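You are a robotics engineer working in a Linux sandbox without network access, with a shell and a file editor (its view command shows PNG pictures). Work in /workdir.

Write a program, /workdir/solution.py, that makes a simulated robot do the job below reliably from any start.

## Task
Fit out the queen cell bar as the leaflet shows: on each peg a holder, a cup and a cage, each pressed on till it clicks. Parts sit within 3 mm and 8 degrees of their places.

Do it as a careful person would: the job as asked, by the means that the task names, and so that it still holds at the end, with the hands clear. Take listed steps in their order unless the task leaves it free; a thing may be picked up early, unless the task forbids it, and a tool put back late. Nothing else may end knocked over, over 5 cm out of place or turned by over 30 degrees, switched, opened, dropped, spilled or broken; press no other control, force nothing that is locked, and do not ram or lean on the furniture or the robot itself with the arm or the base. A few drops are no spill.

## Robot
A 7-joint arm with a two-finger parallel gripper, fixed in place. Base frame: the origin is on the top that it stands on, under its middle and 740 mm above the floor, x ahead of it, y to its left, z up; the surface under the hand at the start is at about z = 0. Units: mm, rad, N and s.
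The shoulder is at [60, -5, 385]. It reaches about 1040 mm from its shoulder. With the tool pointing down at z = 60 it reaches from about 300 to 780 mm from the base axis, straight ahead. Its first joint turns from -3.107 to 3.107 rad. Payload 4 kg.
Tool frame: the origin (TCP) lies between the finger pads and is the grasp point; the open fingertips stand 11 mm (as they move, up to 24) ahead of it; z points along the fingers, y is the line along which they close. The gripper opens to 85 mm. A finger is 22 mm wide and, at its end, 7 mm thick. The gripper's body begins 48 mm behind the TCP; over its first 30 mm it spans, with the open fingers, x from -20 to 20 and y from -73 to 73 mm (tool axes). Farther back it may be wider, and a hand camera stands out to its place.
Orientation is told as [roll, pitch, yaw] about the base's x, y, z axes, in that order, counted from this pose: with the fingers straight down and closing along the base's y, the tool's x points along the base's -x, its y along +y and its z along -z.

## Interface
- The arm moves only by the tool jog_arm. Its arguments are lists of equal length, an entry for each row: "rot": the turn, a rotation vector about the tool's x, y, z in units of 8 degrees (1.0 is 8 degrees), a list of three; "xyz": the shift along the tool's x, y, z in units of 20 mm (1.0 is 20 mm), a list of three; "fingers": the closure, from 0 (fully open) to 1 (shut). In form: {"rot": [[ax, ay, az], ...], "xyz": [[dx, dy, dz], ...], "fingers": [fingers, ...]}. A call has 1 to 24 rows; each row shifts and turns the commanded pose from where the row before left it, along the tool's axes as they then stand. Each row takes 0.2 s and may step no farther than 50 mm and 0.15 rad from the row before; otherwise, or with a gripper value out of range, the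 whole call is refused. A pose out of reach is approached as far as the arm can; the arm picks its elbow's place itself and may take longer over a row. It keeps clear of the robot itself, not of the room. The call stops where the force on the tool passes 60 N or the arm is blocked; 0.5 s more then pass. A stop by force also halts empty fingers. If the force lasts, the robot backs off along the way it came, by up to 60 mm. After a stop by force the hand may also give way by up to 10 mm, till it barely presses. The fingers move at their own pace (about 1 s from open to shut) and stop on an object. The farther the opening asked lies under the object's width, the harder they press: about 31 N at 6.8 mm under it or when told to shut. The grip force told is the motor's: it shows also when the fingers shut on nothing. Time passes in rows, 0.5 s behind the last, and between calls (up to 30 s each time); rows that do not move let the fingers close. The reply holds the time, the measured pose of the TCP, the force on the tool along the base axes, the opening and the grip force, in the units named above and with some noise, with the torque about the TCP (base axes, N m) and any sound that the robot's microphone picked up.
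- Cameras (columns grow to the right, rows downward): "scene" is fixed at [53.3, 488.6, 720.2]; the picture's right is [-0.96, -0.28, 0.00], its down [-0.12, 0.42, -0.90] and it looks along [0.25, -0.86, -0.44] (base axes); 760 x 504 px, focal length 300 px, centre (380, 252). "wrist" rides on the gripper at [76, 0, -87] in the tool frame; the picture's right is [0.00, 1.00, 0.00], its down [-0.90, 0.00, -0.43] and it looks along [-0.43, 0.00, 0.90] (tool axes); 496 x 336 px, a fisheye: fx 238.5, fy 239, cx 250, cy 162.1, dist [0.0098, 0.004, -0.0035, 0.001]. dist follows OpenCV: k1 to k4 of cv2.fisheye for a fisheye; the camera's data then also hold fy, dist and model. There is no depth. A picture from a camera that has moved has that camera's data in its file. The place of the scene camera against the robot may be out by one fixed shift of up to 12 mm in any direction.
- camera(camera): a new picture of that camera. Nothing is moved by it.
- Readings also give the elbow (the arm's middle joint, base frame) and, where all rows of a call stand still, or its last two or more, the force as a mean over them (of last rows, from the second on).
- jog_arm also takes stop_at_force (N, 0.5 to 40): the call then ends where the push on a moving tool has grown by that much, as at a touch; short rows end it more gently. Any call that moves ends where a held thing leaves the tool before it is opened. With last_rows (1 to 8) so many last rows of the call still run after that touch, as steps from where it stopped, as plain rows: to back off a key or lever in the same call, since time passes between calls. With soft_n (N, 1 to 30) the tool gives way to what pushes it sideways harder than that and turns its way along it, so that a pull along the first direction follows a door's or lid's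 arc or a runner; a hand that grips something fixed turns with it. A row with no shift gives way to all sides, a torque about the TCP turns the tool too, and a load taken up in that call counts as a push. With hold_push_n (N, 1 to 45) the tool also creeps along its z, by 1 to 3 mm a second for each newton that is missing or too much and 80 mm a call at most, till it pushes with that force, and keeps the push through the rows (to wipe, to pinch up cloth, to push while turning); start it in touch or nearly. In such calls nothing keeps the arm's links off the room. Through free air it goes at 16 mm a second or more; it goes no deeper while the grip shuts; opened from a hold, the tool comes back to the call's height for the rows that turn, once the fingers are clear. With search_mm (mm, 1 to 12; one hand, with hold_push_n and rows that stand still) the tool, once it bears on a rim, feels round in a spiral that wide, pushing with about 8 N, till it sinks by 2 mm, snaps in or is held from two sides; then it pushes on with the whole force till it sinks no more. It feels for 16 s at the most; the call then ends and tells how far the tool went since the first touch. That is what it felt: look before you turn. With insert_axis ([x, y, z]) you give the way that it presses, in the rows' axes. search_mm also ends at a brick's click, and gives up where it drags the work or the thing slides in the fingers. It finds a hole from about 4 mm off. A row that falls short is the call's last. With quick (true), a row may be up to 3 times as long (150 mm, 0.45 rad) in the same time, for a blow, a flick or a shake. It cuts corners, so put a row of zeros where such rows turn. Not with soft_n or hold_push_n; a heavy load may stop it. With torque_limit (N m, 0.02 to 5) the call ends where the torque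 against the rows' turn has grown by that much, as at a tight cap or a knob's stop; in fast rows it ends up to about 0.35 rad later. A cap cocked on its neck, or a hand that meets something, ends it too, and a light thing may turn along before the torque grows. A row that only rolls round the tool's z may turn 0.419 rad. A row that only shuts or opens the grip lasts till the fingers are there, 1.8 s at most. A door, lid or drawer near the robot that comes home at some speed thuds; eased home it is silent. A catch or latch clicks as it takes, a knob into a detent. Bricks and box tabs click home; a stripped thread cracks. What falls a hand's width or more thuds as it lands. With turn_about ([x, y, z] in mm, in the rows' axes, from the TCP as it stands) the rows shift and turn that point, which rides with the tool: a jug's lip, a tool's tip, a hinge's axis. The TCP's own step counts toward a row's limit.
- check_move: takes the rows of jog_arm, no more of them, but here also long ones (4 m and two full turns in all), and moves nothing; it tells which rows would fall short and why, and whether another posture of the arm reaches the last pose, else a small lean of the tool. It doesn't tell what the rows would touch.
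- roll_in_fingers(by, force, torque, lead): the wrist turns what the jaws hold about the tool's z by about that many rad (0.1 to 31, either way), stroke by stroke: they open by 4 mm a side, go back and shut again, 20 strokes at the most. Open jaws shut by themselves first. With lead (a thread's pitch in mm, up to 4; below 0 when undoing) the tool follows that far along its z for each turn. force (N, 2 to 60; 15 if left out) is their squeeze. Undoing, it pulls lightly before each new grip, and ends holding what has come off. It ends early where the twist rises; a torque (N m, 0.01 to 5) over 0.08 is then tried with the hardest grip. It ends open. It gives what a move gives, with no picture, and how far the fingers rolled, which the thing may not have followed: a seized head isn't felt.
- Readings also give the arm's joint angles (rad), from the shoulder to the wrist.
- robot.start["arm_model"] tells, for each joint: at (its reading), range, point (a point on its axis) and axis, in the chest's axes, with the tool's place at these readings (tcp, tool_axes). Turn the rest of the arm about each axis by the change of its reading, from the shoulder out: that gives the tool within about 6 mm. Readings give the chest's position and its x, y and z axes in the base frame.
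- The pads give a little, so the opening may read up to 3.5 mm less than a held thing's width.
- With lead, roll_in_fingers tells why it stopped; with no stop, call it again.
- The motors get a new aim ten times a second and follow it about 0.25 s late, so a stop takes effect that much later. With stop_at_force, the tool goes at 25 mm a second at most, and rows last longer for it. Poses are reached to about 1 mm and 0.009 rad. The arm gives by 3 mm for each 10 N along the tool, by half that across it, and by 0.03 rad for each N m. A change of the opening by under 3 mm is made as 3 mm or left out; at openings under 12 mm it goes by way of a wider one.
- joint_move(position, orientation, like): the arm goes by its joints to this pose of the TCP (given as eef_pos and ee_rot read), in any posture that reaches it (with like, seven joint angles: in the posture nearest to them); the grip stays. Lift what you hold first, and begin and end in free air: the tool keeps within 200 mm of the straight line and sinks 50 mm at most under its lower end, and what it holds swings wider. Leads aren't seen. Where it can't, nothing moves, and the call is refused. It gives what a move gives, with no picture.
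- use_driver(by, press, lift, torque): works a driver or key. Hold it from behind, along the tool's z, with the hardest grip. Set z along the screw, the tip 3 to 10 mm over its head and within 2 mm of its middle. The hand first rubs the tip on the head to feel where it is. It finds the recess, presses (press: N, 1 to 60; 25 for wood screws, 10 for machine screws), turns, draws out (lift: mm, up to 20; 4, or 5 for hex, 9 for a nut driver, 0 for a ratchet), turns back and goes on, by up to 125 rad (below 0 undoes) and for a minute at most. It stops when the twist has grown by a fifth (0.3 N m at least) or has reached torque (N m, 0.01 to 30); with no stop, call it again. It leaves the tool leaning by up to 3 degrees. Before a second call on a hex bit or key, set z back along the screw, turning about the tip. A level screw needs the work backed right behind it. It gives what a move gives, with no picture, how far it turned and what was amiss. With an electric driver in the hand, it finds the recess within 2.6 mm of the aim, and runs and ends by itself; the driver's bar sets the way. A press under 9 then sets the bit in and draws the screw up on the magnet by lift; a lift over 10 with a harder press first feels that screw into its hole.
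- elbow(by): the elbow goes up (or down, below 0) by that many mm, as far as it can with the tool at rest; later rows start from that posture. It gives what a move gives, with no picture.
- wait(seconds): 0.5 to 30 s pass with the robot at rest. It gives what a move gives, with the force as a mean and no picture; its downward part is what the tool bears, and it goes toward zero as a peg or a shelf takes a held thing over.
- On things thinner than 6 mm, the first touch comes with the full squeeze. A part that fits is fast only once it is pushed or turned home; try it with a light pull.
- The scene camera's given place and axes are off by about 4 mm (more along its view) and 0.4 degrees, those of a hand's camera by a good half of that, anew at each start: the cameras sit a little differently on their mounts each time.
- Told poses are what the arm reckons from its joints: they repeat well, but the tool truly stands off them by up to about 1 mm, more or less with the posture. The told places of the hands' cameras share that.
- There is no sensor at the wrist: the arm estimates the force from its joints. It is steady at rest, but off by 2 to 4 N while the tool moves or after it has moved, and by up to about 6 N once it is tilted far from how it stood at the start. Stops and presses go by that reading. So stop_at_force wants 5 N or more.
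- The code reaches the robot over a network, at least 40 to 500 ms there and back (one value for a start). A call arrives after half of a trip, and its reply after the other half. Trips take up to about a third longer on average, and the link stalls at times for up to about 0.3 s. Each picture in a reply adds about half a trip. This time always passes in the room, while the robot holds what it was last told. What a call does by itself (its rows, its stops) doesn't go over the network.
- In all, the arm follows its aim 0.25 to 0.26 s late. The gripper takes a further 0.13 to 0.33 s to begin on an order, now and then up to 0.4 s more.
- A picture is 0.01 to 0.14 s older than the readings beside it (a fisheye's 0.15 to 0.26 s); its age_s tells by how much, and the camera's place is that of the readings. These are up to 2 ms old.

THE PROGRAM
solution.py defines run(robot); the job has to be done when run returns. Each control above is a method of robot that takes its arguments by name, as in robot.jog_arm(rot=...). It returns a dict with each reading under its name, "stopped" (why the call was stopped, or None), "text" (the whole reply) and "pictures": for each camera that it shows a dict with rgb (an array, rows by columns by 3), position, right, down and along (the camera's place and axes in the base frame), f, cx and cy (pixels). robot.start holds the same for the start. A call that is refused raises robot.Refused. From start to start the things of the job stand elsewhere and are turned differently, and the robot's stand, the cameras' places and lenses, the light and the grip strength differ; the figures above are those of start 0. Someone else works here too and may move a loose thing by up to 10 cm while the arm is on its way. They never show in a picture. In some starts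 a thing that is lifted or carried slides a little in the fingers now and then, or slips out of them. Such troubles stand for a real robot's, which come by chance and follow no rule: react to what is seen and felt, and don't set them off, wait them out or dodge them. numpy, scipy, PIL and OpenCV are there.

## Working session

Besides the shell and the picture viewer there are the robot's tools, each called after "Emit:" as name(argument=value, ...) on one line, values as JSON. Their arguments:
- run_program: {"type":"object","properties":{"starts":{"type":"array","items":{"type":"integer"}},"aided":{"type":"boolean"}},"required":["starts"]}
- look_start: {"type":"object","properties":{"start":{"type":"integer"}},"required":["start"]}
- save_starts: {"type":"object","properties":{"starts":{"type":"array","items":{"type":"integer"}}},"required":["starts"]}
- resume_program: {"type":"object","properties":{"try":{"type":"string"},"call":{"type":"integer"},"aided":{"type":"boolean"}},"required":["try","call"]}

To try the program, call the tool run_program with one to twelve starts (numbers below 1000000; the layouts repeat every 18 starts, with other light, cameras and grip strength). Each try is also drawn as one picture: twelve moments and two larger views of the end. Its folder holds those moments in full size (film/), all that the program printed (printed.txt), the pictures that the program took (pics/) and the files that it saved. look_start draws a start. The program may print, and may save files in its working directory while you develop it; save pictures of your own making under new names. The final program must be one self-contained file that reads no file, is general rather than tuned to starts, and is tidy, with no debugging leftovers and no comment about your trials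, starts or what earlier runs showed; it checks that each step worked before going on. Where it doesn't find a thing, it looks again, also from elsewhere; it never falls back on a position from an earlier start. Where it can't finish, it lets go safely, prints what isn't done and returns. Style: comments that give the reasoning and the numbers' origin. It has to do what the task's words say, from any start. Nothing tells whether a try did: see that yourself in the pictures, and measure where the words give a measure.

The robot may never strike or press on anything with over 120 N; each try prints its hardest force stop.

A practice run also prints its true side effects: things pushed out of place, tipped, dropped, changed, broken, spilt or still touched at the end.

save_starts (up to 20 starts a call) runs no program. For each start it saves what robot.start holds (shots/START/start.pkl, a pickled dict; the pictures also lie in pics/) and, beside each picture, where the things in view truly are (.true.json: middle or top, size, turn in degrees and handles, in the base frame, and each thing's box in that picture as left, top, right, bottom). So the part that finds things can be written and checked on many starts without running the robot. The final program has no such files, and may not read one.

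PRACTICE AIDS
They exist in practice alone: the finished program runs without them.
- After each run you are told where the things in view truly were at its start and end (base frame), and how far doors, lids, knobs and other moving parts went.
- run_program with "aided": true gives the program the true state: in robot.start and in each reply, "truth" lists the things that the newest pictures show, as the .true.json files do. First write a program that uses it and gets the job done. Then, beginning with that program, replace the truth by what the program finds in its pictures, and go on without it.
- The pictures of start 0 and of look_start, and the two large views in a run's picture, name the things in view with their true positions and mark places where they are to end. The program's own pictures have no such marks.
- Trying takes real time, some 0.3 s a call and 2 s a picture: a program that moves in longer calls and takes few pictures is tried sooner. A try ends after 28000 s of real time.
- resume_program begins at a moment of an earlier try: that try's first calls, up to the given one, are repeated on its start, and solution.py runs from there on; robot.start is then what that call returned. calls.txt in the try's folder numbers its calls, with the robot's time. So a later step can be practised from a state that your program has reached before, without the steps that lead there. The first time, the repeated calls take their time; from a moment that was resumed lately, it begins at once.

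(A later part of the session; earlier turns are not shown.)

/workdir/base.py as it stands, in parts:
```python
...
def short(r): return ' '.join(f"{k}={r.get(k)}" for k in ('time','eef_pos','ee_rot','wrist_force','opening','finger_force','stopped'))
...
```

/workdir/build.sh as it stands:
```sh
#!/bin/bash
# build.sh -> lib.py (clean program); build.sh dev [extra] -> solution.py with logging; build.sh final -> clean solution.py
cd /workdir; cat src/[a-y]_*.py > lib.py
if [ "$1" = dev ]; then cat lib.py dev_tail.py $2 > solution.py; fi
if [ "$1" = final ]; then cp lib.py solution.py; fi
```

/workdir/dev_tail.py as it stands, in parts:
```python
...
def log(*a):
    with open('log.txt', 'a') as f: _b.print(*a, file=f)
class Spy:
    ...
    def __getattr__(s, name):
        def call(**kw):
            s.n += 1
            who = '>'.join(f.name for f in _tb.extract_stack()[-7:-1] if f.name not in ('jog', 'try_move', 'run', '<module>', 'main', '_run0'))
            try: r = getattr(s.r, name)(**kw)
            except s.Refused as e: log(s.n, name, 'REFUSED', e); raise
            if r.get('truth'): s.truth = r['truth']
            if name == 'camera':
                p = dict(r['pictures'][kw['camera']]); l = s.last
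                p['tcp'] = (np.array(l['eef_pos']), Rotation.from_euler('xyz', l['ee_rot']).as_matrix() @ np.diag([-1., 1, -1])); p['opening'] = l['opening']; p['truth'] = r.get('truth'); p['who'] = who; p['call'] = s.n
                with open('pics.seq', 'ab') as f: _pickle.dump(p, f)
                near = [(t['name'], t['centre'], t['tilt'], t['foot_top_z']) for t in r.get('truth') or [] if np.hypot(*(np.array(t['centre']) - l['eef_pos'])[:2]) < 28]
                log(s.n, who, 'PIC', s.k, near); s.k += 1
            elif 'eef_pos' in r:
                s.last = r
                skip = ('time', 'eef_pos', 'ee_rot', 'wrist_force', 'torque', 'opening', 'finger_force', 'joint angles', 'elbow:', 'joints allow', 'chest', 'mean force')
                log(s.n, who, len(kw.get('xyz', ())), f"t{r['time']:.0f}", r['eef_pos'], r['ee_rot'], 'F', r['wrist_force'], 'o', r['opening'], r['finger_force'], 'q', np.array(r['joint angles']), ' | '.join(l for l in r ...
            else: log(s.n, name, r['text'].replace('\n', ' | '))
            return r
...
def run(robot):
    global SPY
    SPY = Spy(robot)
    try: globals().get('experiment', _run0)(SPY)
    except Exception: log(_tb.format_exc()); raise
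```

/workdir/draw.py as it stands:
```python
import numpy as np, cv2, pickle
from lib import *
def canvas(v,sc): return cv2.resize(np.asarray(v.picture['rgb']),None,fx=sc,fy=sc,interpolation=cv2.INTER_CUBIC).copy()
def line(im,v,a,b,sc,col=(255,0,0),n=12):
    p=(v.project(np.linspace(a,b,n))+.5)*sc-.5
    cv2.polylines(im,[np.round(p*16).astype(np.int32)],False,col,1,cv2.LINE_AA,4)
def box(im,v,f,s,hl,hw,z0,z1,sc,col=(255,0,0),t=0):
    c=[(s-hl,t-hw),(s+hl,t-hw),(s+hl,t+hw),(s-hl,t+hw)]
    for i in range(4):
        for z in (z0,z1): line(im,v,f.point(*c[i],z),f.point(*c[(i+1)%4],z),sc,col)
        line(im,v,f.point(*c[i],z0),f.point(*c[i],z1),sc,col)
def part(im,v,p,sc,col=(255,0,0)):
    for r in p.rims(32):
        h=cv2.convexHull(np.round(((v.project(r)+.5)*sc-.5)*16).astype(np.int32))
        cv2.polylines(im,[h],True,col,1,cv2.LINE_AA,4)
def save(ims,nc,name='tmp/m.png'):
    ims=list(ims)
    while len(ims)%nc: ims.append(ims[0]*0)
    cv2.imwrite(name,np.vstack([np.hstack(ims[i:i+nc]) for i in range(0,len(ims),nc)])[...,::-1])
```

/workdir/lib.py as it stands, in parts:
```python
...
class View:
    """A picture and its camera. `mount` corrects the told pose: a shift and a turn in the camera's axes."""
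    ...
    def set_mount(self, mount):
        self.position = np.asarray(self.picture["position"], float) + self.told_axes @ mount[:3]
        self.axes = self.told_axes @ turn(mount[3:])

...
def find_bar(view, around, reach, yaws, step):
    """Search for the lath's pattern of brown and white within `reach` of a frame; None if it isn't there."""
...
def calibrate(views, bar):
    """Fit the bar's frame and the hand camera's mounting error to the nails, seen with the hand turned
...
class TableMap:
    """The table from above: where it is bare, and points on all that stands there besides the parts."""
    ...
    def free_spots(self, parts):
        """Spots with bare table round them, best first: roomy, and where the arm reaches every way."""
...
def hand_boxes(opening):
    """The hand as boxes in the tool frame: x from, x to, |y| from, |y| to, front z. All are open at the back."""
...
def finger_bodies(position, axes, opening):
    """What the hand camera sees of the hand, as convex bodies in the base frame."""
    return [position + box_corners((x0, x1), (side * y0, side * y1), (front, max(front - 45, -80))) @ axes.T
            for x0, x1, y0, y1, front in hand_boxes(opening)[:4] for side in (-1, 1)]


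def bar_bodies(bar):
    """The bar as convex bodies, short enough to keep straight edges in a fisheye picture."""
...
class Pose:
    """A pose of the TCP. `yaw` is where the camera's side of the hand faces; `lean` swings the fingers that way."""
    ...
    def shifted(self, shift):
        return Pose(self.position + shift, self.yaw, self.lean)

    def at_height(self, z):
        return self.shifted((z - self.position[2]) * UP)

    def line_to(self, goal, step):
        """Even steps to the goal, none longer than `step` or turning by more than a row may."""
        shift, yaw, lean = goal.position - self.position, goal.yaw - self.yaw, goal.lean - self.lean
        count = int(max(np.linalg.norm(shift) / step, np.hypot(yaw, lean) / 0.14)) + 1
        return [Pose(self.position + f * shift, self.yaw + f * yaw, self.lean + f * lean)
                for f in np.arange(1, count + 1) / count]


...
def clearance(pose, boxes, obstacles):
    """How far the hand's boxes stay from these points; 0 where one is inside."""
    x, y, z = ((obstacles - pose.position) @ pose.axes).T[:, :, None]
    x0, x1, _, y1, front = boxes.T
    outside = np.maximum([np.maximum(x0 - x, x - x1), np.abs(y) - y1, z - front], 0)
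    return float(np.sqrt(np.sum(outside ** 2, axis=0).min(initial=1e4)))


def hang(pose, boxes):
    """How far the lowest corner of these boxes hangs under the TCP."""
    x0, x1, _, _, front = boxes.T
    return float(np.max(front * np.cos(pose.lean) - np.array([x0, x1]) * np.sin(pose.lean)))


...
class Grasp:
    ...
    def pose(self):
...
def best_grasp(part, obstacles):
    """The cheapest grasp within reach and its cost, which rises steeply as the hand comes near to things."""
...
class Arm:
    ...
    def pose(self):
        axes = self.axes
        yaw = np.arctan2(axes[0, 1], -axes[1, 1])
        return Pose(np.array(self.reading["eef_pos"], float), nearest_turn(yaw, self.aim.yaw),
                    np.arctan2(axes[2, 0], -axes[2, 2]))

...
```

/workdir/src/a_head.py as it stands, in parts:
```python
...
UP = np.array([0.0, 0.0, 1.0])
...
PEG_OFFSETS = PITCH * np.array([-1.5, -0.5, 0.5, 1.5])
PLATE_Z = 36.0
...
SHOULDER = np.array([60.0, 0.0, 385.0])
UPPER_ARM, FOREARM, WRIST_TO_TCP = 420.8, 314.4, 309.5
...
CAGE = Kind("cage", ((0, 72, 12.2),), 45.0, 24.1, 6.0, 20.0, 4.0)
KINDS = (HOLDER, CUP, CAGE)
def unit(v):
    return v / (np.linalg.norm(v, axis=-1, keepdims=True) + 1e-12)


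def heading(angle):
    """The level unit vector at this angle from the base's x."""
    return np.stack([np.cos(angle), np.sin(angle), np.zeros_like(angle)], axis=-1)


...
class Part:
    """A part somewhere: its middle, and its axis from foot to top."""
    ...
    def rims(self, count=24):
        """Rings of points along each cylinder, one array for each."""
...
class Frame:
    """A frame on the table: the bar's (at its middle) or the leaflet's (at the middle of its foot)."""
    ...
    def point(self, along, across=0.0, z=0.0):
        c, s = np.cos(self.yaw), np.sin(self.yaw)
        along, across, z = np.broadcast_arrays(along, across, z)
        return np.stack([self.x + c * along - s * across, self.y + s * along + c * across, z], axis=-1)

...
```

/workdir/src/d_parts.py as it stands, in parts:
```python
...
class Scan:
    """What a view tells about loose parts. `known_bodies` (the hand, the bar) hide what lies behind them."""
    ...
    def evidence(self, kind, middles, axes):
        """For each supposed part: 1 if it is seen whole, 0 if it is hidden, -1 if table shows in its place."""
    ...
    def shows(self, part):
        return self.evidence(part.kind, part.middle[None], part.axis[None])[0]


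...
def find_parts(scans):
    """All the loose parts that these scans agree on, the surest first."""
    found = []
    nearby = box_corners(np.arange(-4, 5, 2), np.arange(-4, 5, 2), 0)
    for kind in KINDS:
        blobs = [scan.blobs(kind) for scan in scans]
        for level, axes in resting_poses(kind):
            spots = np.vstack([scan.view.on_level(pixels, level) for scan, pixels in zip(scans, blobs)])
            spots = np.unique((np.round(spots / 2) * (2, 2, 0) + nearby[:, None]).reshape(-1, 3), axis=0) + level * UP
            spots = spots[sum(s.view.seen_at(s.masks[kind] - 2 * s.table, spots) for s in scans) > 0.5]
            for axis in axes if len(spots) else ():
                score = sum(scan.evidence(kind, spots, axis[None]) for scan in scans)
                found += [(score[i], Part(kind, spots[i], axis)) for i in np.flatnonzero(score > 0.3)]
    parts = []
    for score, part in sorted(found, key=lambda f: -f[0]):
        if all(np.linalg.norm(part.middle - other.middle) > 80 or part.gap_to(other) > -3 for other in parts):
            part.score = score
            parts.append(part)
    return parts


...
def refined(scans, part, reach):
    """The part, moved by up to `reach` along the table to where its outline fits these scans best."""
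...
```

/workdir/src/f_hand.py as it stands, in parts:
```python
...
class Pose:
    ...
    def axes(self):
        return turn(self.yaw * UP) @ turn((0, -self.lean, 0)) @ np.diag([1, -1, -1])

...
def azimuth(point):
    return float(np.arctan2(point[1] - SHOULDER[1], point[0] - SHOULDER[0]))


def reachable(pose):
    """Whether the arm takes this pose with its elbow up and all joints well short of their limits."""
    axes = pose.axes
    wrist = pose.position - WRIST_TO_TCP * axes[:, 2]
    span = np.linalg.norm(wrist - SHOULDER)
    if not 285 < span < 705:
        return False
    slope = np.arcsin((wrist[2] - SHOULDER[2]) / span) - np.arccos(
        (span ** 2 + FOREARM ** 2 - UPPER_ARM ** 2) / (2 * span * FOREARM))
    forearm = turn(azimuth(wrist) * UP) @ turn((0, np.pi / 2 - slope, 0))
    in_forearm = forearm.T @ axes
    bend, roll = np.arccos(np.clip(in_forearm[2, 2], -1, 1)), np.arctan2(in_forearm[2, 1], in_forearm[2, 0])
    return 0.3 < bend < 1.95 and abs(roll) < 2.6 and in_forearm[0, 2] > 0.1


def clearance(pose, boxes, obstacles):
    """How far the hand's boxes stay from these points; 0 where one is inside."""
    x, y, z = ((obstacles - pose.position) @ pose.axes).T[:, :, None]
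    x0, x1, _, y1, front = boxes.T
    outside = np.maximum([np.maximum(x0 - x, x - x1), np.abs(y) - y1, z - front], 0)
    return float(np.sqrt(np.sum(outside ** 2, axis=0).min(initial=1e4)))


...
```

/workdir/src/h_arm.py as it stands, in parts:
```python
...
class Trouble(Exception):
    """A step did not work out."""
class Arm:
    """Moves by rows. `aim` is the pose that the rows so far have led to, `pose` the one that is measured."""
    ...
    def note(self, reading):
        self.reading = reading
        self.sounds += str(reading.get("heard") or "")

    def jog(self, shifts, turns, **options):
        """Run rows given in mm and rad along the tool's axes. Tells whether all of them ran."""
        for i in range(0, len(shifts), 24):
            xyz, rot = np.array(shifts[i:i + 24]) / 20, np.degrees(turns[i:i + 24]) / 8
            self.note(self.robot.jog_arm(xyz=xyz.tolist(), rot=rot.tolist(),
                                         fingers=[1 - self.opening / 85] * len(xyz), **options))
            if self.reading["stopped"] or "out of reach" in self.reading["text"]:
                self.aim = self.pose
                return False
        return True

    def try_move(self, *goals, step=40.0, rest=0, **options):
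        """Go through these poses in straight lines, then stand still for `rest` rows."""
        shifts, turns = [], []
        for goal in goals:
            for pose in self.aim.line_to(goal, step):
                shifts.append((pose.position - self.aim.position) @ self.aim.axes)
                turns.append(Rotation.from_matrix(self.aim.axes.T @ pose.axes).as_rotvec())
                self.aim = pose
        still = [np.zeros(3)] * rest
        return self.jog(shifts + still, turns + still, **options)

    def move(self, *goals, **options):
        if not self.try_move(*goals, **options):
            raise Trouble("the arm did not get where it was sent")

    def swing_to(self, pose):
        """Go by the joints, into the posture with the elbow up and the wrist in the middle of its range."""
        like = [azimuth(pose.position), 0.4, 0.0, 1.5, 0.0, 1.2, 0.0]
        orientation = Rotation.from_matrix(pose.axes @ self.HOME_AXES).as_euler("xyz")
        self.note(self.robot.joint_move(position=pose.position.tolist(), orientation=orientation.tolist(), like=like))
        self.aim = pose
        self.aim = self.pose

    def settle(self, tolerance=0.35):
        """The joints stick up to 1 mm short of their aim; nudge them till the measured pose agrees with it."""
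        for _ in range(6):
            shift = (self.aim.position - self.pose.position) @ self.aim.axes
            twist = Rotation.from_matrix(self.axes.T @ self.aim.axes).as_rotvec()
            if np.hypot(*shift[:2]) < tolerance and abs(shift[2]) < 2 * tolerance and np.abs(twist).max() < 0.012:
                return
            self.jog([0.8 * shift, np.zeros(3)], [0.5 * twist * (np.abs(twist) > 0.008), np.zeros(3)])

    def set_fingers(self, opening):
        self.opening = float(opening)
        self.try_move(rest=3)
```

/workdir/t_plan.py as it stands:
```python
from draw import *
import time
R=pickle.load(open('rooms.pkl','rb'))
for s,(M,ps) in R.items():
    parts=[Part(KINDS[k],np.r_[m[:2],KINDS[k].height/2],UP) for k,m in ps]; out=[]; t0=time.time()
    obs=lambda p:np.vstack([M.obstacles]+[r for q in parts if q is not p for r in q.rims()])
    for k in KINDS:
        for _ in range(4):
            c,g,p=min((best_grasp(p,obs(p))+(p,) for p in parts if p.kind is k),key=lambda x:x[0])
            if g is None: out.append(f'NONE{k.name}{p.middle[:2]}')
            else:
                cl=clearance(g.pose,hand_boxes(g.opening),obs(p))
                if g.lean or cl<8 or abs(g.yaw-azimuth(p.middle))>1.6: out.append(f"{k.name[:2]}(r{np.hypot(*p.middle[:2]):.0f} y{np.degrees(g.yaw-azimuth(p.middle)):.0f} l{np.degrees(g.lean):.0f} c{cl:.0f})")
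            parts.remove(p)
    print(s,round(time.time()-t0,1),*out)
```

```bash
cd /workdir && sed 's/experiment//; s/ o 3[56].[0-9] 0.0//' runs/008_start2/log.txt | cut -c1-220
```

```text
1 >move 3 t1 [362.7, -251.2, 390.7] [-0.001, -0.003, 0.0] F [-2.3, 1.1, -0.2] o 85.1 0.1 q [-0.5  0.2  0.2  1.7 -0.1  1.3 -2.4] 
2 >move 10 t5 [450.2, 101.1, 389.9] [-0.003, -0.001, 0.0] F [-1.8, 2.3, 1.1] o 85.1 0.0 q [ 1.   0.3  1.   1.6 -0.3  1.3 -3.1] 
3 _run_module_as_main>_run_code>>swing_to 0 t14 [449.6, 99.6, 390.0] [-0.002, 0.0, -3.14] F [-1.0, 0.6, 0.5] o 85.1 0.1 q [ 0.4  0.2  0.2  1.6 -0.1  1.3 -0.2] 
4 >set_fingers 3 t16 [449.6, 99.6, 389.7] [-0.002, 0.0, -3.14] F [-1.0, 0.6, 0.5] o 35.6 0.1 q [ 0.4  0.2  0.2  1.6 -0.1  1.3 -0.2] 
---- Pose(position=array([300., 200.,  40.]), yaw=np.float64(0.6981317007977318), lean=np.float64(0.0))
5 _run_code> 7 t18 [450.4, 100.6, 139.6] [-0.002, -0.001, -3.142] F [-1.2, 0.3, 0.7] o 35.6 0.1 q [ 0.3  0.6  0.1  2.  -0.2  0.5 -0.1] 
6 _run_code> 10 t21 [300.8, 201.4, 39.9] [0.002, 0.002, -2.443] F [-0.1, 0.8, 1.1] o 35.6 0.1 q [ 0.7  0.8  0.   2.3  0.  -0.  -0. ] 
7 _run_code>>settle 2 t22 [299.9, 200.1, 40.3] [0.002, 0.002, -2.443] F [-0.2, 0.3, 1.8] q [ 0.7  0.8  0.   2.3  0.  -0.  -0. ] 
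8 _run_code> 8 t25 [449.8, 100.3, 140.2] [0.0, 0.002, -3.141] F [-1.2, 0.9, -0.1] o 35.6 0.1 q [ 0.3  0.6  0.1  2.  -0.1  0.5 -0.1] 
9 _run_module_as_main>_run_code> 0 t26 [449.7, 100.3, 140.1] [0.0, 0.002, -3.141] F [-1.2, 0.8, -0.1] o 35.6 0.1 q [ 0.3  0.6  0.1  2.  -0.1  0.5 -0.1] out of reach, approached as far as the arm can: row 1
---- Pose(position=array([300., 200.,  40.]), yaw=np.float64(2.2689280275926285), lean=np.float64(0.0))
10 _run_code> 1 t28 [449.8, 99.4, 140.0] [0.0, 0.002, -3.141] F [-1.1, 1.1, 0.5] q [ 0.3  0.6  0.1  2.  -0.1  0.5 -0.1] 
11 _run_code> 22 t33 [300.2, 199.8, 40.8] [-0.003, 0.0, -0.869] F [-0.9, 0.8, 1.4] q [ 0.7  0.8 -0.   2.3  0.8  0.   0.8] 
12 _run_code>>settle 2 t34 [299.9, 199.9, 39.8] [-0.003, 0.0, -0.869] F [-2.5, -0.3, 2.7] o 35.6 0.1 q [0.7 0.8 0.  2.3 0.8 0.  0.8] 
13 _run_code> 20 t39 [450.1, 99.8, 139.6] [0.003, -0.003, 3.135] F [-0.8, 1.1, 2.0] q [ 0.3  0.6  0.1  2.  -0.1  0.5 -0.2] 
14 _run_module_as_main>_run_code> 0 t40 [450.0, 100.1, 139.6] [0.005, -0.004, 3.138] F [-0.9, 1.3, 2.2] o 35.6 0.1 q [ 0.3  0.6  0.1  2.  -0.1  0.5 -0.2] out of reach, approached as far as the arm can: row 1
---- Pose(position=array([300., 200.,  40.]), yaw=np.float64(-0.8726646259971648), lean=np.float64(0.0))
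15 _run_code> 1 t41 [450.0, 100.1, 139.6] [0.005, -0.004, 3.138] F [-1.0, 1.2, 2.0] o 35.6 0.1 q [ 0.3  0.6  0.1  2.  -0.1  0.5 -0.2] 
16 _run_code> 12 t44 [299.4, 200.3, 40.0] [-0.001, 0.002, 2.269] F [-0.9, 1.3, 0.7] o 35.6 0.1 q [ 0.7  0.8 -0.   2.3 -0.6 -0.  -1. ] 
17 _run_code>>settle 2 t45 [300.7, 199.7, 40.1] [-0.001, 0.002, 2.269] F [-1.6, 0.6, 0.2] q [ 0.7  0.8 -0.   2.3 -0.6 -0.  -1. ] 
18 _run_code>>settle 2 t46 [300.7, 199.7, 40.1] [-0.001, 0.002, 2.271] F [-1.7, 0.6, 0.2] q [ 0.7  0.8 -0.   2.3 -0.6 -0.  -1. ] 
19 _run_code>>settle 2 t47 [299.5, 200.5, 39.8] [-0.001, 0.002, 2.271] F [-0.9, -0.4, -0.5] o 35.6 0.1 q [ 0.7  0.8 -0.   2.3 -0.6 -0.  -1. ] 
20 _run_code>>settle 2 t48 [299.6, 199.4, 39.8] [-0.001, 0.002, 2.271] F [-0.9, -0.4, -0.9] o 35.6 0.1 q [ 0.7  0.8 -0.   2.3 -0.6 -0.  -1. ] 
21 _run_code>>settle 2 t49 [300.7, 200.8, 39.9] [-0.001, 0.002, 2.271] F [-1.6, 0.3, -0.3] q [ 0.7  0.8 -0.   2.3 -0.6 -0.  -1. ] 
22 _run_code>>settle 2 t50 [299.6, 199.4, 39.8] [-0.001, 0.0, 2.269] F [-0.4, 0.7, -0.1] o 35.6 0.3 q [ 0.7  0.8 -0.   2.3 -0.6 -0.  -1. ] 
23 _run_code> 10 t53 [449.0, 99.5, 140.3] [0.002, 0.003, 3.142] F [-0.2, 0.9, 0.5] o 35.6 0.1 q [ 0.3  0.6  0.1  2.  -0.1  0.5 -0.1] 
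24 _run_module_as_main>_run_code> 0 t54 [449.0, 99.2, 140.1] [0.002, 0.003, 3.14] F [-0.4, 0.6, 0.5] o 35.6 0.1 q [ 0.3  0.6  0.1  2.  -0.1  0.5 -0.1] out of reach, approached as far as the arm can: row 1
---- Pose(position=array([300., 200.,  40.]), yaw=np.float64(3.141592653589793), lean=np.float64(0.0))
25 _run_code> 1 t55 [449.1, 99.2, 140.1] [0.002, 0.003, 3.14] F [-0.4, 0.5, 0.4] o 35.6 0.2 q [ 0.3  0.6  0.1  2.  -0.1  0.5 -0.1] 
26 _run_code> 24 t61 [299.0, 199.9, 106.7] [-0.002, 0.0, 0.003] F [-0.2, 1.4, -0.7] o 35.6 0.1 q [ 0.3  0.7 -0.5  2.3  1.   0.4  1.5] 
27 _run_code> 4 t63 [299.1, 199.5, 40.3] [-0.004, 0.0, 0.002] F [-1.1, -1.3, 0.4] o 35.6 0.1 q [ 0.7  0.8  0.   2.3  1.3 -0.   1.1] 
28 _run_code>>settle 2 t64 [300.5, 199.6, 39.9] [-0.002, 0.0, 0.002] F [-0.9, 0.4, 0.0] o 35.6 0.1 q [ 0.7  0.8  0.   2.3  1.3 -0.   1.1] 
29 _run_code>>settle 2 t65 [299.9, 200.1, 40.0] [-0.002, 0.0, 0.002] F [-0.1, 1.2, -0.5] q [ 0.7  0.8  0.   2.3  1.3 -0.   1.1] 
30 _run_code> 24 t71 [436.1, 108.4, 139.9] [-0.005, -0.003, -2.873] F [-1.1, 0.6, 0.6] o 35.6 0.1 q [ 0.3  0.6  0.   2.  -0.1  0.5  0.1] 
31 _run_code> 2 t72 [450.2, 100.2, 140.1] [-0.003, -0.002, 3.138] F [-0.3, 1.6, 0.2] o 35.6 0.1 q [ 0.3  0.6  0.1  2.  -0.1  0.5 -0.1] 
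32 _run_module_as_main>_run_code> 0 t73 [450.0, 100.3, 140.1] [-0.003, -0.002, 3.14] F [-0.4, 1.6, 0.1] q [ 0.3  0.6  0.1  2.  -0.1  0.5 -0.1] out of reach, approached as far as the arm can: row 1
---- Pose(position=array([300., 200.,  40.]), yaw=np.float64(2.2689280275926285), lean=np.float64(0.5235987755982988))
33 _run_code> 1 t74 [450.1, 100.3, 140.1] [-0.003, -0.002, 3.14] F [-0.3, 1.6, 0.2] q [ 0.3  0.6  0.1  2.  -0.1  0.5 -0.1] 
34 _run_code> 22 t79 [300.0, 200.1, 39.7] [0.0, 0.52, -0.873] F [0.9, -0.1, 0.3] o 35.6 0.2 q [-0.3  1.2 -0.8  2.1  0.8  0.4  1.3] 
35 _run_code> 20 t84 [449.9, 100.2, 140.3] [0.002, 0.004, 3.138] F [-2.6, 1.7, -0.2] q [ 0.3  0.6  0.1  2.  -0.1  0.5 -0.1] 
36 _run_module_as_main>_run_code> 0 t85 [449.9, 100.1, 140.4] [0.002, 0.005, -3.141] F [-2.7, 1.8, -0.2] o 35.6 0.1 q [ 0.3  0.6  0.1  2.  -0.1  0.5 -0.1] out of reach, approached as far as the arm can: row 1
---- Pose(position=array([350., 220.,  40.]), yaw=np.float64(-0.8726646259971648), lean=np.float64(0.5235987755982988))
37 _run_code> 1 t86 [449.9, 100.1, 140.3] [0.002, 0.005, -3.141] F [-2.7, 1.8, -0.1] q [ 0.3  0.6  0.1  2.  -0.1  0.5 -0.1] 
38 _run_code> 13 t89 [349.8, 220.3, 39.1] [-0.002, 0.524, 2.267] F [0.0, 0.3, 0.0] q [ 1.6  1.1  0.8  2.1 -0.6  0.4 -1.4] 
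39 _run_code>>settle 2 t90 [350.6, 220.7, 40.5] [-0.002, 0.522, 2.267] F [0.3, 0.9, -0.3] o 35.6 0.1 q [ 1.6  1.1  0.8  2.1 -0.6  0.4 -1.4] 
40 _run_code>>settle 2 t91 [349.7, 219.5, 40.4] [-0.002, 0.524, 2.269] F [0.2, 1.0, 0.5] o 35.6 0.2 q [ 1.6  1.1  0.8  2.1 -0.6  0.4 -1.4] 
41 _run_code>>settle 2 t92 [349.8, 219.4, 39.3] [-0.002, 0.524, 2.269] F [0.2, 1.0, 1.0] o 35.6 0.2 q [ 1.6  1.1  0.8  2.1 -0.6  0.4 -1.4] 
42 _run_code>>settle 2 t94 [350.8, 220.8, 40.4] [-0.002, 0.524, 2.269] F [-1.1, 0.7, 0.4] q [ 1.6  1.1  0.8  2.1 -0.6  0.4 -1.4] 
43 _run_code>>settle 2 t95 [349.5, 220.0, 40.2] [-0.002, 0.524, 2.269] F [-1.5, 0.2, 0.5] q [ 1.6  1.1  0.8  2.1 -0.6  0.4 -1.4] 
44 _run_code>>settle 2 t96 [349.6, 220.0, 40.3] [-0.002, 0.524, 2.269] F [-1.4, 0.2, 0.5] q [ 1.6  1.1  0.8  2.1 -0.6  0.4 -1.4] 
45 _run_code> 11 t99 [449.2, 99.5, 139.6] [0.0, -0.004, -3.14] F [-1.4, 0.0, 0.8] o 35.6 0.1 q [ 0.3  0.6  0.1  2.  -0.1  0.5 -0.1] 
46 _run_module_as_main>_run_code> 0 t100 [449.7, 99.5, 139.8] [0.0, 0.0, 3.14] F [-1.4, -0.1, 0.6] q [ 0.3  0.6  0.1  2.  -0.1  0.5 -0.1] out of reach, approached as far as the arm can: row 1
---- Pose(position=array([350., 220.,  40.]), yaw=np.float64(2.0943951023931953), lean=np.float64(1.0471975511965976))
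47 _run_code> 1 t101 [449.7, 99.5, 139.7] [0.0, 0.0, 3.14] F [-1.5, -0.1, 0.5] o 35.6 0.1 q [ 0.3  0.6  0.1  2.  -0.1  0.5 -0.1] 
48 _run_code> 22 t106 [349.2, 219.9, 39.6] [-0.002, 1.045, -1.051] F [0.4, -0.7, 0.9] o 35.6 0.1 q [-0.8  1.8 -1.2  1.8  0.8  0.9  1.5] 
49 _run_code>>settle 2 t107 [350.2, 219.9, 39.7] [-0.002, 1.045, -1.051] F [0.4, 0.2, 0.5] q [-0.8  1.8 -1.2  1.8  0.8  0.9  1.5] 
50 _run_code>>settle 2 t108 [350.3, 220.0, 40.8] [-0.002, 1.046, -1.049] F [0.3, 0.1, 0.3] q [-0.8  1.8 -1.2  1.8  0.8  0.9  1.5] 
51 _run_code>>settle 2 t109 [349.1, 219.7, 39.5] [-0.002, 1.046, -1.051] F [-0.1, 0.0, 0.7] o 35.6 0.1 q [-0.8  1.8 -1.2  1.8  0.8  0.9  1.5] 
52 _run_code>>settle 2 t110 [350.6, 219.7, 40.7] [-0.002, 1.046, -1.051] F [0.4, 0.0, 0.4] o 35.6 0.1 q [-0.8  1.8 -1.2  1.8  0.8  0.9  1.5] 
53 _run_code>>settle 2 t111 [350.3, 220.7, 39.4] [-0.002, 1.046, -1.051] F [0.6, 0.1, 0.7] q [-0.7  1.8 -1.2  1.8  0.8  0.9  1.5] 
54 _run_code>>settle 2 t112 [349.6, 219.4, 39.7] [-0.002, 1.046, -1.051] F [0.1, -0.6, 0.3] o 35.6 0.2 q [-0.8  1.8 -1.2  1.8  0.8  0.9  1.5] 
55 _run_code> 20 t117 [450.1, 99.9, 140.6] [-0.002, -0.004, -3.142] F [-1.5, 1.0, 0.1] o 35.6 0.1 q [ 0.4  0.6  0.2  2.  -0.2  0.5 -0.1] 
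56 _run_module_as_main>_run_code> 0 t118 [450.0, 100.1, 140.5] [0.0, -0.002, -3.138] F [-1.6, 0.8, -0.1] o 35.6 0.1 q [ 0.4  0.6  0.2  2.  -0.2  0.5 -0.1] out of reach, approached as far as the arm can: row 1
---- Pose(position=array([450., 220.,  40.]), yaw=np.float64(0.5235987755982988), lean=np.float64(1.0471975511965976))
57 _run_code> 1 t119 [450.1, 100.1, 140.5] [0.0, -0.002, -3.138] F [-1.6, 0.8, -0.1] o 35.6 0.1 q [ 0.4  0.6  0.2  2.  -0.2  0.5 -0.1] 
58 _run_code> 14 t121 [450.2, 174.7, 140.3] [0.0, 0.646, -2.82] F [-0.6, 1.3, 1.1] q [ 0.4  0.7 -0.2  2.5 -0.3 -0.8  0.1] out of reach, approached as far as the arm can: row 6 (row 6: joint 4 at its end (1 is at the shou
59 _run_code> 13 t123 [449.8, 175.0, 139.8] [0.0, 0.654, -2.812] F [-0.8, 0.6, -0.5] o 35.6 0.1 q [ 0.2  0.8 -0.4  2.5 -0.5 -0.9  0.4] out of reach, approached as far as the arm can: row 1 (row 1: joint 4 at its end (1 i
60 _run_module_as_main>_run_code> 0 t124 [450.3, 175.2, 140.2] [0.0, 0.654, -2.812] F [-1.0, 0.9, 0.2] o 35.6 0.1 q [ 0.2  0.8 -0.4  2.5 -0.5 -0.9  0.4] out of reach, approached as far as the arm can: row 1
---- Pose(position=array([450., 220.,  40.]), yaw=np.float64(2.9670597283903604), lean=np.float64(1.0471975511965976))
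61 _run_code> 6 t126 [450.1, 100.7, 140.8] [-0.003, 0.005, 3.141] F [-1.0, 1.0, 0.2] o 35.6 0.1 q [ 0.7  0.7  0.6  2.  -0.7  0.6  0.4] 
62 _run_code> 24 t132 [450.8, 220.5, 107.7] [0.01, 1.045, -0.166] F [0.4, -1.0, 0.3] q [ 0.1  1.5 -0.6  0.7  0.1  1.9  2.5] 
63 _run_code> 4 t133 [451.2, 220.9, 40.6] [0.009, 1.044, -0.168] F [-1.0, 1.0, 1.1] o 35.6 0.1 q [ 0.1  1.7 -0.6  0.6  0.1  1.9  2.5] 
64 _run_code>>settle 2 t134 [450.5, 219.8, 40.3] [0.009, 1.044, -0.168] F [-0.7, -1.0, 0.5] q [ 0.1  1.6 -0.6  0.6  0.1  1.9  2.5] 
65 _run_code> 24 t140 [449.5, 110.0, 140.4] [-0.002, 0.103, -2.887] F [0.0, 1.4, 0.5] o 35.6 0.1 q [ 0.6  0.6  0.5  2.1 -0.8  0.5  0.7] 
66 _run_code> 2 t141 [449.9, 99.4, 140.3] [-0.003, 0.003, 3.14] F [-0.6, -0.6, 1.2] q [ 0.7  0.7  0.7  2.  -0.7  0.6  0.4] 
67 _run_module_as_main>_run_code> 0 t143 [449.3, 99.6, 139.8] [-0.005, 0.005, 3.142] F [-0.5, 1.1, -0.5] q [ 0.5  0.7  0.4  2.  -0.5  0.6  0.2] out of reach, approached as far as the arm can: row 1
---- Pose(position=array([450., 220.,  40.]), yaw=np.float64(2.9670597283903604), lean=np.float64(-0.5235987755982988))
68 _run_code> 1 t144 [449.1, 99.5, 139.6] [-0.003, 0.003, 3.142] F [-0.6, 1.1, -0.5] q [ 0.5  0.7  0.4  2.  -0.5  0.6  0.2] 
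69 _run_code> 24 t149 [450.0, 219.9, 73.8] [0.003, -0.529, -0.178] F [-1.9, 1.6, 0.5] q [ 1.4  1.1  0.9  2.2  0.9 -0.3  1.1] 
70 _run_code> 3 t150 [449.5, 219.7, 40.2] [0.005, -0.529, -0.178] F [-2.4, 1.7, 1.5] q [ 1.4  1.2  0.9  2.2  0.8 -0.4  1.1] 
71 _run_code>>settle 2 t152 [450.6, 220.1, 40.3] [0.005, -0.529, -0.178] F [-3.0, 1.8, 1.5] o 35.6 0.1 q [ 1.4  1.2  0.9  2.2  0.8 -0.4  1.1] 
72 _run_code>>settle 2 t153 [449.4, 219.9, 39.3] [0.005, -0.529, -0.178] F [-2.9, 1.4, 1.5] o 35.6 0.1 q [ 1.4  1.2  0.9  2.2  0.8 -0.4  1.1] 
73 _run_code>>settle 2 t154 [450.5, 220.2, 40.2] [0.005, -0.529, -0.178] F [-2.9, 1.4, 0.7] q [ 1.4  1.2  0.9  2.2  0.8 -0.4  1.1] 
74 _run_code>>settle 2 t155 [450.5, 220.1, 40.2] [0.005, -0.529, -0.178] F [-2.9, 1.4, 0.7] o 35.6 0.1 q [ 1.4  1.2  0.9  2.2  0.8 -0.4  1.1] 
75 _run_code>>settle 2 t156 [449.6, 219.8, 40.2] [0.005, -0.529, -0.178] F [-2.2, 1.5, 0.4] q [ 1.4  1.2  0.9  2.2  0.8 -0.4  1.1] 
76 _run_code> 24 t162 [449.2, 105.0, 139.6] [-0.003, -0.016, -3.012] F [-0.8, 0.8, 0.2] q [ 0.5  0.7  0.3  2.  -0.4  0.6  0.2] 
77 _run_code> 1 t163 [449.0, 99.6, 139.4] [-0.007, 0.007, 3.136] F [-0.2, -0.3, 1.6] o 35.6 0.1 q [ 0.5  0.6  0.3  2.  -0.4  0.5  0.1] 
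78 _run_module_as_main>_run_code> 0 t164 [449.1, 99.7, 139.6] [-0.005, 0.007, 3.14] F [-0.5, 2.1, 0.3] q [ 0.3  0.6  0.1  2.  -0.1  0.5 -0.1] out of reach, approached as far as the arm can: row 1
---- Pose(position=array([220., 160.,  65.]), yaw=np.float64(0.7853981633974483), lean=np.float64(-0.3490658503988659))
79 _run_code> 1 t165 [448.9, 99.7, 139.5] [-0.005, 0.007, 3.14] F [-0.4, 2.1, 0.3] q [ 0.3  0.6  0.1  2.  -0.1  0.5 -0.1] 
80 _run_code> 11 t168 [219.5, 159.8, 63.6] [0.004, -0.342, -2.359] F [-1.4, 0.4, 1.1] q [ 0.7  0.8 -0.   2.2  0.1  0.4 -0.1] 
81 _run_code>>settle 2 t169 [219.4, 159.7, 64.6] [0.004, -0.342, -2.359] F [-2.0, 0.4, 0.9] o 35.6 0.1 q [ 0.7  0.8 -0.   2.2  0.1  0.4 -0.1] 
82 _run_code>>settle 2 t170 [220.3, 161.1, 65.6] [0.004, -0.342, -2.359] F [-0.8, -0.7, 1.0] q [ 0.7  0.8 -0.1  2.2  0.1  0.4 -0.1] 
83 _run_code>>settle 2 t172 [220.4, 159.9, 64.4] [0.004, -0.342, -2.359] F [-0.9, -0.6, 1.3] q [ 0.7  0.8 -0.   2.2  0.1  0.4 -0.1] 
84 _run_code>>settle 2 t173 [219.5, 159.7, 65.4] [0.004, -0.342, -2.359] F [-0.8, -0.4, 1.8] q [ 0.7  0.8 -0.   2.2  0.1  0.4 -0.1] 
85 _run_code>>settle 2 t174 [220.4, 159.9, 65.5] [0.004, -0.342, -2.359] F [-0.8, -0.1, 1.4] o 35.6 0.1 q [ 0.7  0.8 -0.   2.2  0.1  0.4 -0.1] 
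86 _run_code>>settle 2 t175 [219.4, 159.7, 64.3] [0.004, -0.342, -2.359] F [-0.7, 0.6, 1.2] o 35.6 0.1 q [ 0.7  0.8 -0.   2.2  0.1  0.4 -0.1] 
87 _run_code> 9 t178 [448.0, 100.0, 140.2] [-0.003, 0.005, -3.141] F [-1.1, 1.5, -0.1] o 35.6 0.1 q [ 0.3  0.6  0.1  2.  -0.1  0.5 -0.1] 
88 _run_module_as_main>_run_code> 0 t179 [448.2, 100.0, 140.5] [-0.003, 0.005, -3.141] F [-0.8, 1.8, -0.3] o 35.6 0.1 q [ 0.3  0.6  0.1  2.  -0.1  0.5 -0.1] out of reach, approached as far as the arm can: row 1
---- Pose(position=array([220., 160.,  65.]), yaw=np.float64(1.7453292519943295), lean=np.float64(-0.5235987755982988))
89 _run_code> 1 t181 [449.6, 99.4, 140.4] [-0.003, 0.005, 3.142] F [-1.3, 0.6, -0.3] q [ 0.3  0.6  0.1  2.  -0.1  0.5 -0.1] 
90 _run_code> 18 t185 [220.0, 159.5, 64.9] [0.005, -0.522, -1.4] F [-0.3, 0.3, 1.3] o 35.6 0.1 q [ 1.1  0.9 -0.1  2.2  0.6  0.6 -0. ] 
91 _run_code>>settle 2 t186 [219.6, 160.6, 65.0] [0.005, -0.522, -1.402] F [-0.6, 0.3, 0.7] o 35.6 0.1 q [ 1.1  0.9 -0.1  2.2  0.6  0.6 -0. ] 
92 _run_code>>settle 2 t187 [219.6, 160.4, 65.0] [0.005, -0.522, -1.4] F [-0.6, 0.2, 0.7] o 35.6 0.1 q [ 1.1  0.9 -0.1  2.2  0.6  0.6 -0. ] 
93 _run_code>>settle 2 t188 [220.8, 159.6, 64.9] [0.005, -0.522, -1.402] F [-0.9, 0.9, 0.6] q [ 1.1  0.9 -0.1  2.2  0.6  0.6 -0. ] 
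94 _run_code>>settle 2 t190 [219.7, 159.5, 64.6] [0.005, -0.522, -1.4] F [-1.3, 0.4, 0.4] q [ 1.1  0.9 -0.1  2.2  0.6  0.6 -0. ] 
95 _run_code>>settle 2 t191 [220.6, 161.0, 65.5] [0.005, -0.522, -1.402] F [-0.3, 0.2, 0.1] o 35.6 0.1 q [ 1.1  0.9 -0.1  2.2  0.6  0.6 -0. ] 
96 _run_code>>settle 2 t192 [219.5, 159.6, 65.4] [0.005, -0.522, -1.4] F [-1.1, 1.3, 1.2] o 35.6 0.1 q [ 1.1  0.9 -0.1  2.2  0.6  0.6 -0. ] 
97 _run_code> 16 t196 [449.8, 98.8, 140.4] [0.0, 0.007, 3.135] F [0.4, 0.2, 0.7] q [ 0.3  0.6  0.1  2.  -0.1  0.5 -0.2] 
98 _run_module_as_main>_run_code> 0 t197 [449.5, 99.0, 140.5] [0.0, 0.007, 3.138] F [0.4, 0.3, 0.7] o 35.6 0.1 q [ 0.3  0.6  0.1  2.  -0.1  0.5 -0.2] out of reach, approached as far as the arm can: row 1
```

```bash
cd /workdir
python - <<'E'
s=open('/workdir/src/f_hand.py').read()
i=s.index('def reachable'); j=s.index('def clearance')
s=s[:i]+'''def reachable(pose):
    """Whether the elbow and the wrist take this pose well short of their limits."""
    fingers = pose.axes[:, 2]
    wrist = pose.position - WRIST_TO_TCP * fingers
    span = np.linalg.norm(wrist - SHOULDER)
    if not 265 < span < 712:
        return False
    slope = np.arcsin((wrist[2] - SHOULDER[2]) / span) - np.arccos(
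        (span ** 2 + FOREARM ** 2 - UPPER_ARM ** 2) / (2 * span * FOREARM))
    return fingers @ (np.cos(slope) * heading(azimuth(wrist)) + np.sin(slope) * UP) > np.cos(1.9)


'''+s[j:]
open('/workdir/src/f_hand.py','w').write(s)
E
./build.sh; python t_plan.py
```

```text
0 0.8 ho(r771 y-80 l30 c16) ca(r279 y0 l-10 c73)
1 0.6 ca(r160 y0 l-30 c19)
2 0.7 cu(r490 y90 l0 c6) ca(r257 y0 l-20 c42) ca(r169 y0 l-30 c18)
3 0.8 cu(r433 y80 l0 c7) cu(r749 y0 l10 c73) cu(r294 y-10 l-10 c10) ca(r262 y-50 l-20 c16)
4 1.0 cu(r775 y0 l10 c99) cu(r609 y-90 l0 c5) ca(r313 y0 l-10 c44) ca(r313 y0 l-10 c53)
5 0.6 ho(r817 y0 l10 c100) ca(r293 y-10 l-10 c17)
6 0.9 cu(r406 y-90 l0 c6) ca(r290 y0 l-10 c21) ca(r206 y0 l-30 c33)
7 0.7 ho(r779 y0 l10 c63) cu(r790 y0 l10 c100) ca(r262 y0 l-20 c41) ca(r199 y0 l-30 c37)
8 0.9 cu(r527 y110 l0 c16) cu(r249 y0 l-20 c31) cu(r293 y-70 l-20 c15) ca(r304 y0 l-10 c52)
9 0.8 ho(r843 y0 l20 c18) ho(r855 y0 l20 c100) cu(r661 y-30 l-20 c4)
10 1.1 ho(r662 y0 l0 c6) ho(r775 y0 l10 c91) cu(r413 y-90 l-20 c3)
11 1.1 ho(r585 y-80 l0 c6) cu(r343 y-20 l0 c5) cu(r268 y10 l-10 c21)
12 0.8 ho(r761 y0 l10 c73) cu(r289 y40 l-10 c23) cu(r209 y0 l-20 c39)
13 1.1 ho(r510 y-60 l-10 c10) cu(r238 y20 l-20 c22) ca(r229 y0 l-20 c55) ca(r180 y0 l-30 c32)
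14 0.8 ho(r814 y0 l10 c56) cu(r795 y0 l10 c100) cu(r320 y10 l-10 c13)
15 0.8 ho(r759 y0 l10 c95) cu(r614 y10 l0 c6) ca(r305 y0 l-10 c42) ca(r191 y-10 l-30 c17)
16 1.1 ho(r789 y0 l10 c86) cu(r442 y-90 l-20 c3) ca(r266 y0 l-10 c26) ca(r311 y0 l-10 c43)
17 1.0 cu(r285 y-10 l-10 c21) cu(r468 y-30 l0 c3)
```

```bash
cd /workdir && python - <<'E'
s=open('/workdir/src/h_arm.py').read()
i=s.index('    def jog(self'); j=s.index('    def move(self')
s=s[:i]+'''    def try_move(self, *goals, step=40.0, rest=0, **options):
        """Go through these poses in straight lines, then stand still for `rest` rows. False if it is cut short."""
        poses = [self.aim]
        for goal in goals:
            poses += poses[-1].line_to(goal, step)
        poses += poses[-1:] * rest
        for first in range(0, len(poses) - 1, 24):
            leg = poses[first:first + 25]
            rows = list(zip(leg, leg[1:]))
            self.note(self.robot.jog_arm(
                xyz=[((b.position - a.position) @ a.axes / 20).tolist() for a, b in rows],
                rot=[(Rotation.from_matrix(a.axes.T @ b.axes).as_rotvec(degrees=True) / 8).tolist() for a, b in rows],
                fingers=[1 - self.opening / 85] * len(rows), **options))
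            self.aim = leg[-1]
            if self.reading["stopped"] or "out of reach" in self.reading["text"]:
                # The robot's own aim now lies on the row's line, as far along it as the tool got.
                upright = np.allclose(leg[0].position[:2], leg[-1].position[:2]) and leg[0].yaw == leg[-1].yaw
                self.aim = self.aim.at_height(self.pose.position[2]) if upright else self.pose
                return False
        return True

'''+s[j:]
i=s.index('    def settle(self'); j=s.index('    def set_fingers')
s=s[:i]+'''    def settle(self):
        """Take out what the measured pose differs from the aim by more than the joints' play of 0.6 mm."""
        for _ in range(3):
            shift = (self.aim.position - self.pose.position) @ self.aim.axes
            twist = Rotation.from_matrix(self.axes.T @ self.aim.axes).as_rotvec(degrees=True)
            if np.abs(shift).max() < 0.8 and np.abs(twist).max() < 0.5:
                return
            self.note(self.robot.jog_arm(xyz=[(0.6 * shift / 20).tolist(), [0, 0, 0]],
                                         rot=[(0.6 * twist / 8).tolist(), [0, 0, 0]],
                                         fingers=[1 - self.opening / 85] * 2))

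'''+s[j:]
open('/workdir/src/h_arm.py','w').write(s)
s=open('/workdir/dev_tail.py').read()
s=s.replace("'main', '_run0')","'main', '_run0', '_run_code', '_run_module_as_main', 'move', 'do_all', 'fit_one')").replace("[-7:-1]","[-8:-1]")
open('/workdir/dev_tail.py','w').write(s)
E
cat > src/j_job.py <<'E'


# ----------------------------------------------------------------------------------------------- the job

# Places to look from: along and across the bar, height, quarter turns from the bar's direction, lean.
# The low ones show the nails with the hand turned three ways; the high ones show all the table twice or more.
VIEWPOINTS = ((-170, 0, 240, 0, 0), (-130, 50, 260, -1, 0), (-30, 10, 120, -1, 0), (130, 50, 260, -1, 0),
              (220, 0, 260, 0, 0.4), (20, 0, 120, 0, 0), (-60, 0, 120, 0, 0), (30, -10, 120, 1, 0),
              (130, -50, 260, 1, 0), (-130, -50, 260, 1, 0))


class Job:
    def __init__(self, robot):
        self.robot = robot
        self.arm = Arm(robot)
        self.mount = np.zeros(6)
        self.bar = self.table = None
        self.loose, self.fitted = [], []

    # ---- looking

    def look(self):
        view = View(self.robot.camera(camera="wrist")["pictures"]["wrist"], self.mount)
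        view.hand = finger_bodies(self.arm.pose.position, self.arm.axes, self.arm.gap)
        return view

    def scan(self, view):
        return Scan(view, view.hand + bar_bodies(self.bar) + [rim for part in self.fitted for rim in part.rims()])

    def look_from(self, along, across, z, quarters, lean):
        self.arm.move(Pose(self.bar.point(along, across, z), self.bar.yaw + quarters * np.pi / 2, lean), rest=3)
        return self.look()

    def first_survey(self):
        arm = self.arm
        arm.move(arm.aim.at_height(390))
        scene = View(self.robot.camera(camera="scene")["pictures"]["scene"])
        self.bar = find_bar(scene, Frame(450, 130, 0), 450, np.radians(np.arange(-90, 90, 4)), 3.0)
        above = self.bar.point(0, 0, 390.0)
        arm.move(Pose(above, arm.aim.yaw + azimuth(above) - azimuth(arm.aim.position)))
        arm.swing_to(Pose(above, self.bar.yaw))
        views = [self.look_from(-20, 0, 300, 0, 0)]
        self.bar = find_bar(views[0], self.bar, 50, np.radians(np.arange(-8, 8.1, 1)), 1.0)
        views += [self.look_from(*viewpoint) for viewpoint in VIEWPOINTS]
        self.bar, self.mount = calibrate([view for view in views if view.position[2] < 250], self.bar)
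        for view in views:
            view.set_mount(self.mount)
        self.map_table(views)

    def survey(self):
        self.arm.move(self.arm.aim.at_height(200))
        self.arm.opening = 85
        self.travel(Pose(self.bar.point(-20, 0, 300.0), self.bar.yaw))
        self.map_table([self.look_from(*viewpoint) for viewpoint in ((-20, 0, 300, 0, 0),) + VIEWPOINTS if viewpoint[2] > 200])

    def map_table(self, views):
        scans = [self.scan(view) for view in views]
        parts = find_parts(scans)
        self.loose = []
        for kind in KINDS:
            wanted = len(PEG_OFFSETS) - sum(part.kind is kind for part in self.fitted)
            self.loose += [refined(scans, part, 2) for part in parts if part.kind is kind][:wanted]
        self.table = TableMap(scans, self.bar, self.loose)
        log('MAP', self.bar, self.mount[:3], self.mount[3:] * 1000, [(p.kind.name, p.middle, p.axis) for p in self.loose])

    # ---- moving

    def obstacles(self, but=None):
        return np.vstack([self.table.obstacles] + [rim for part in self.loose + self.fitted if part is not but
                                                   for rim in part.rims()])

    def travel(self, goal, held=None):
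        """Go up and across to above the goal, high enough for a cage anywhere and for all that is on the way."""
        start, boxes, obstacles = self.arm.aim, hand_boxes(self.arm.opening), self.obstacles()
        if held:
            x, y, z = np.vstack(held.rims()).T
            boxes = np.vstack([boxes, (x.min(), x.max(), 0, y.max(), z.max())])
        z = max(start.position[2], goal.position[2], CAGE.height + 12 + max(hang(start, boxes), hang(goal, boxes)))
        while z < 400 and any(clearance(pose.at_height(z), boxes, obstacles) < 11 for pose in start.line_to(goal, 10)):
            z += 10
        self.arm.move(start.at_height(z), goal.at_height(z), step=25 if held else 40, rest=2)

    # ---- handling

    def choose(self, kind):
        options = [best_grasp(part, self.obstacles(but=part)) for part in self.loose if part.kind is kind]
        _, grasp = min(options, key=lambda option: option[0], default=(0, None))
        if grasp is None:
            raise Trouble(f"no {kind.name} is in sight and within reach")
        return grasp

    def take(self, grasp):
        arm, kind = self.arm, grasp.part.kind
        arm.opening = grasp.opening
        self.travel(grasp.pose)
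        self.loose.remove(grasp.part)
        scan = self.scan(self.look())
        grasp.part = refined([scan], grasp.part, 6)
        log('HOVER', kind.name, grasp.part.middle, scan.shows(grasp.part).round(2), np.degrees([grasp.yaw, grasp.lean, grasp.tip]))
        if scan.shows(grasp.part) < 0.1:
            raise Trouble(f"the {kind.name} is not where it was")
        arm.move(grasp.pose.at_height(arm.aim.position[2]))
        arm.move(grasp.pose, step=5, rest=2, stop_at_force=7)
        arm.settle()
        scan = self.scan(self.look())
        part = refined([scan], grasp.part, 2)
        log('CLOSE', part.middle, scan.shows(part).round(2))
        arm.set_fingers(kind.grip_width - kind.squeeze)
        arm.try_move(rest=3)
        if arm.gap < kind.grip_width - 3:
            raise Trouble(f"the fingers missed the {kind.name}")
        self.look()
        held = Part(kind, (part.middle - arm.pose.position) @ arm.axes * (1, 0, 1), unit(part.axis @ arm.axes * (1, 0, 1)))
        log('HELD', held.middle, held.axis * 100)
        return held

    def put_down(self, held, grasp):
        arm, kind = self.arm, held.kind
        boxes, obstacles = hand_boxes(grasp.opening), self.obstacles()
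        for spot in self.table.free_spots(self.loose):
            for yaw in azimuth(spot) + np.radians([0, 60, -60, 110, -110, 150, -150]):
                pose = Pose(spot, yaw, grasp.lean + grasp.tip)
                drop = -(np.vstack(held.rims()) @ pose.axes[2]).min()
                pose = pose.shifted(-pose.axes @ held.middle).at_height(max(drop, hang(pose, boxes)))
                if reachable(pose) and reachable(pose.shifted(100 * UP)) and clearance(pose, boxes, obstacles) > 15:
                    self.travel(pose, held)
                    self.look()
                    arm.move(pose.shifted(12 * UP), step=20)
                    arm.try_move(pose.shifted(-0.5 * UP), step=1.5, rest=1, stop_at_force=5)
                    part = Part(kind, arm.pose.position + arm.axes @ held.middle, UP)
                    part.middle[2] = kind.height / 2
                    arm.set_fingers(grasp.opening)
                    self.loose.append(part)
                    return

    def press_on(self, held, peg):
        arm, kind = self.arm, held.kind
        seat = Part(kind, self.bar.point(peg, 0, PLATE_Z + kind.seat_z + kind.height / 2), UP)
        home = Pose(seat.middle, self.bar.yaw)
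        home = home.shifted(-home.axes @ held.middle)
        entry = kind.mouth_z - kind.seat_z
        self.travel(home, held)
        arm.move(home.shifted((entry + 10) * UP), step=20, rest=2)
        arm.settle()
        self.look()
        arm.sounds = ""
        free = arm.push
        arm.move(home.shifted((entry + 3) * UP), step=2, stop_at_force=6)
        arm.try_move(home.shifted(-2 * UP), step=1, stop_at_force=6)
        log('TOUCH', kind.name, arm.pose.position - home.position)
        if arm.pose.position[2] - home.position[2] > entry - 2.5:
            arm.try_move(rest=2, hold_push_n=10, search_mm=3)
            arm.aim = arm.pose
            log('SEARCHED', arm.pose.position - home.position)
        for _ in range(12):
            if "snap" in arm.sounds or arm.push - free > 27:
                break
            arm.try_move(arm.aim.shifted(-2 * UP), step=1)
        log('PRESSED', kind.name, arm.sounds, arm.pose.position - home.position, round(arm.push - free, 1))
        arm.try_move(arm.aim.at_height(arm.pose.position[2]), step=4)
        arm.set_fingers(2 * kind.radius + 16)
        arm.move(home.shifted(55 * UP), step=20, rest=2)
        arm.settle()
        self.look()
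        self.fitted.append(seat)

    def fit_one(self, kind, peg):
        for _ in range(5):
            try:
                grasp = self.choose(kind)
                held = self.take(grasp)
                if grasp.direct:
                    return self.press_on(held, peg)
                self.put_down(held, grasp)
            except Trouble as trouble:
                log('TROUBLE', trouble)
                self.look()
                self.arm.set_fingers(40)
                self.survey()
        raise Trouble("gave up")

    def do_all(self):
        self.first_survey()
        for kind in KINDS:
            for peg in PEG_OFFSETS:
                self.fit_one(kind, peg)
        self.arm.move(self.arm.aim.at_height(260))


def run(robot):
    try:
        Job(robot).do_all()
    except Trouble as trouble:
        print(trouble)
E
python - <<'E'
s=open('/workdir/src/d_parts.py').read()
s=s.replace("score = sum(scan.evidence(kind, spots, axis[None]) for scan in scans)\n                found","score = sum(scan.evidence(kind, spots, axis[None]) for scan in scans) * (1 if axis[2] > 0 else 0.9)\n                found")
open('/workdir/src/d_parts.py','w').write(s)
E
./build.sh dev
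```

```text
(no output)
```

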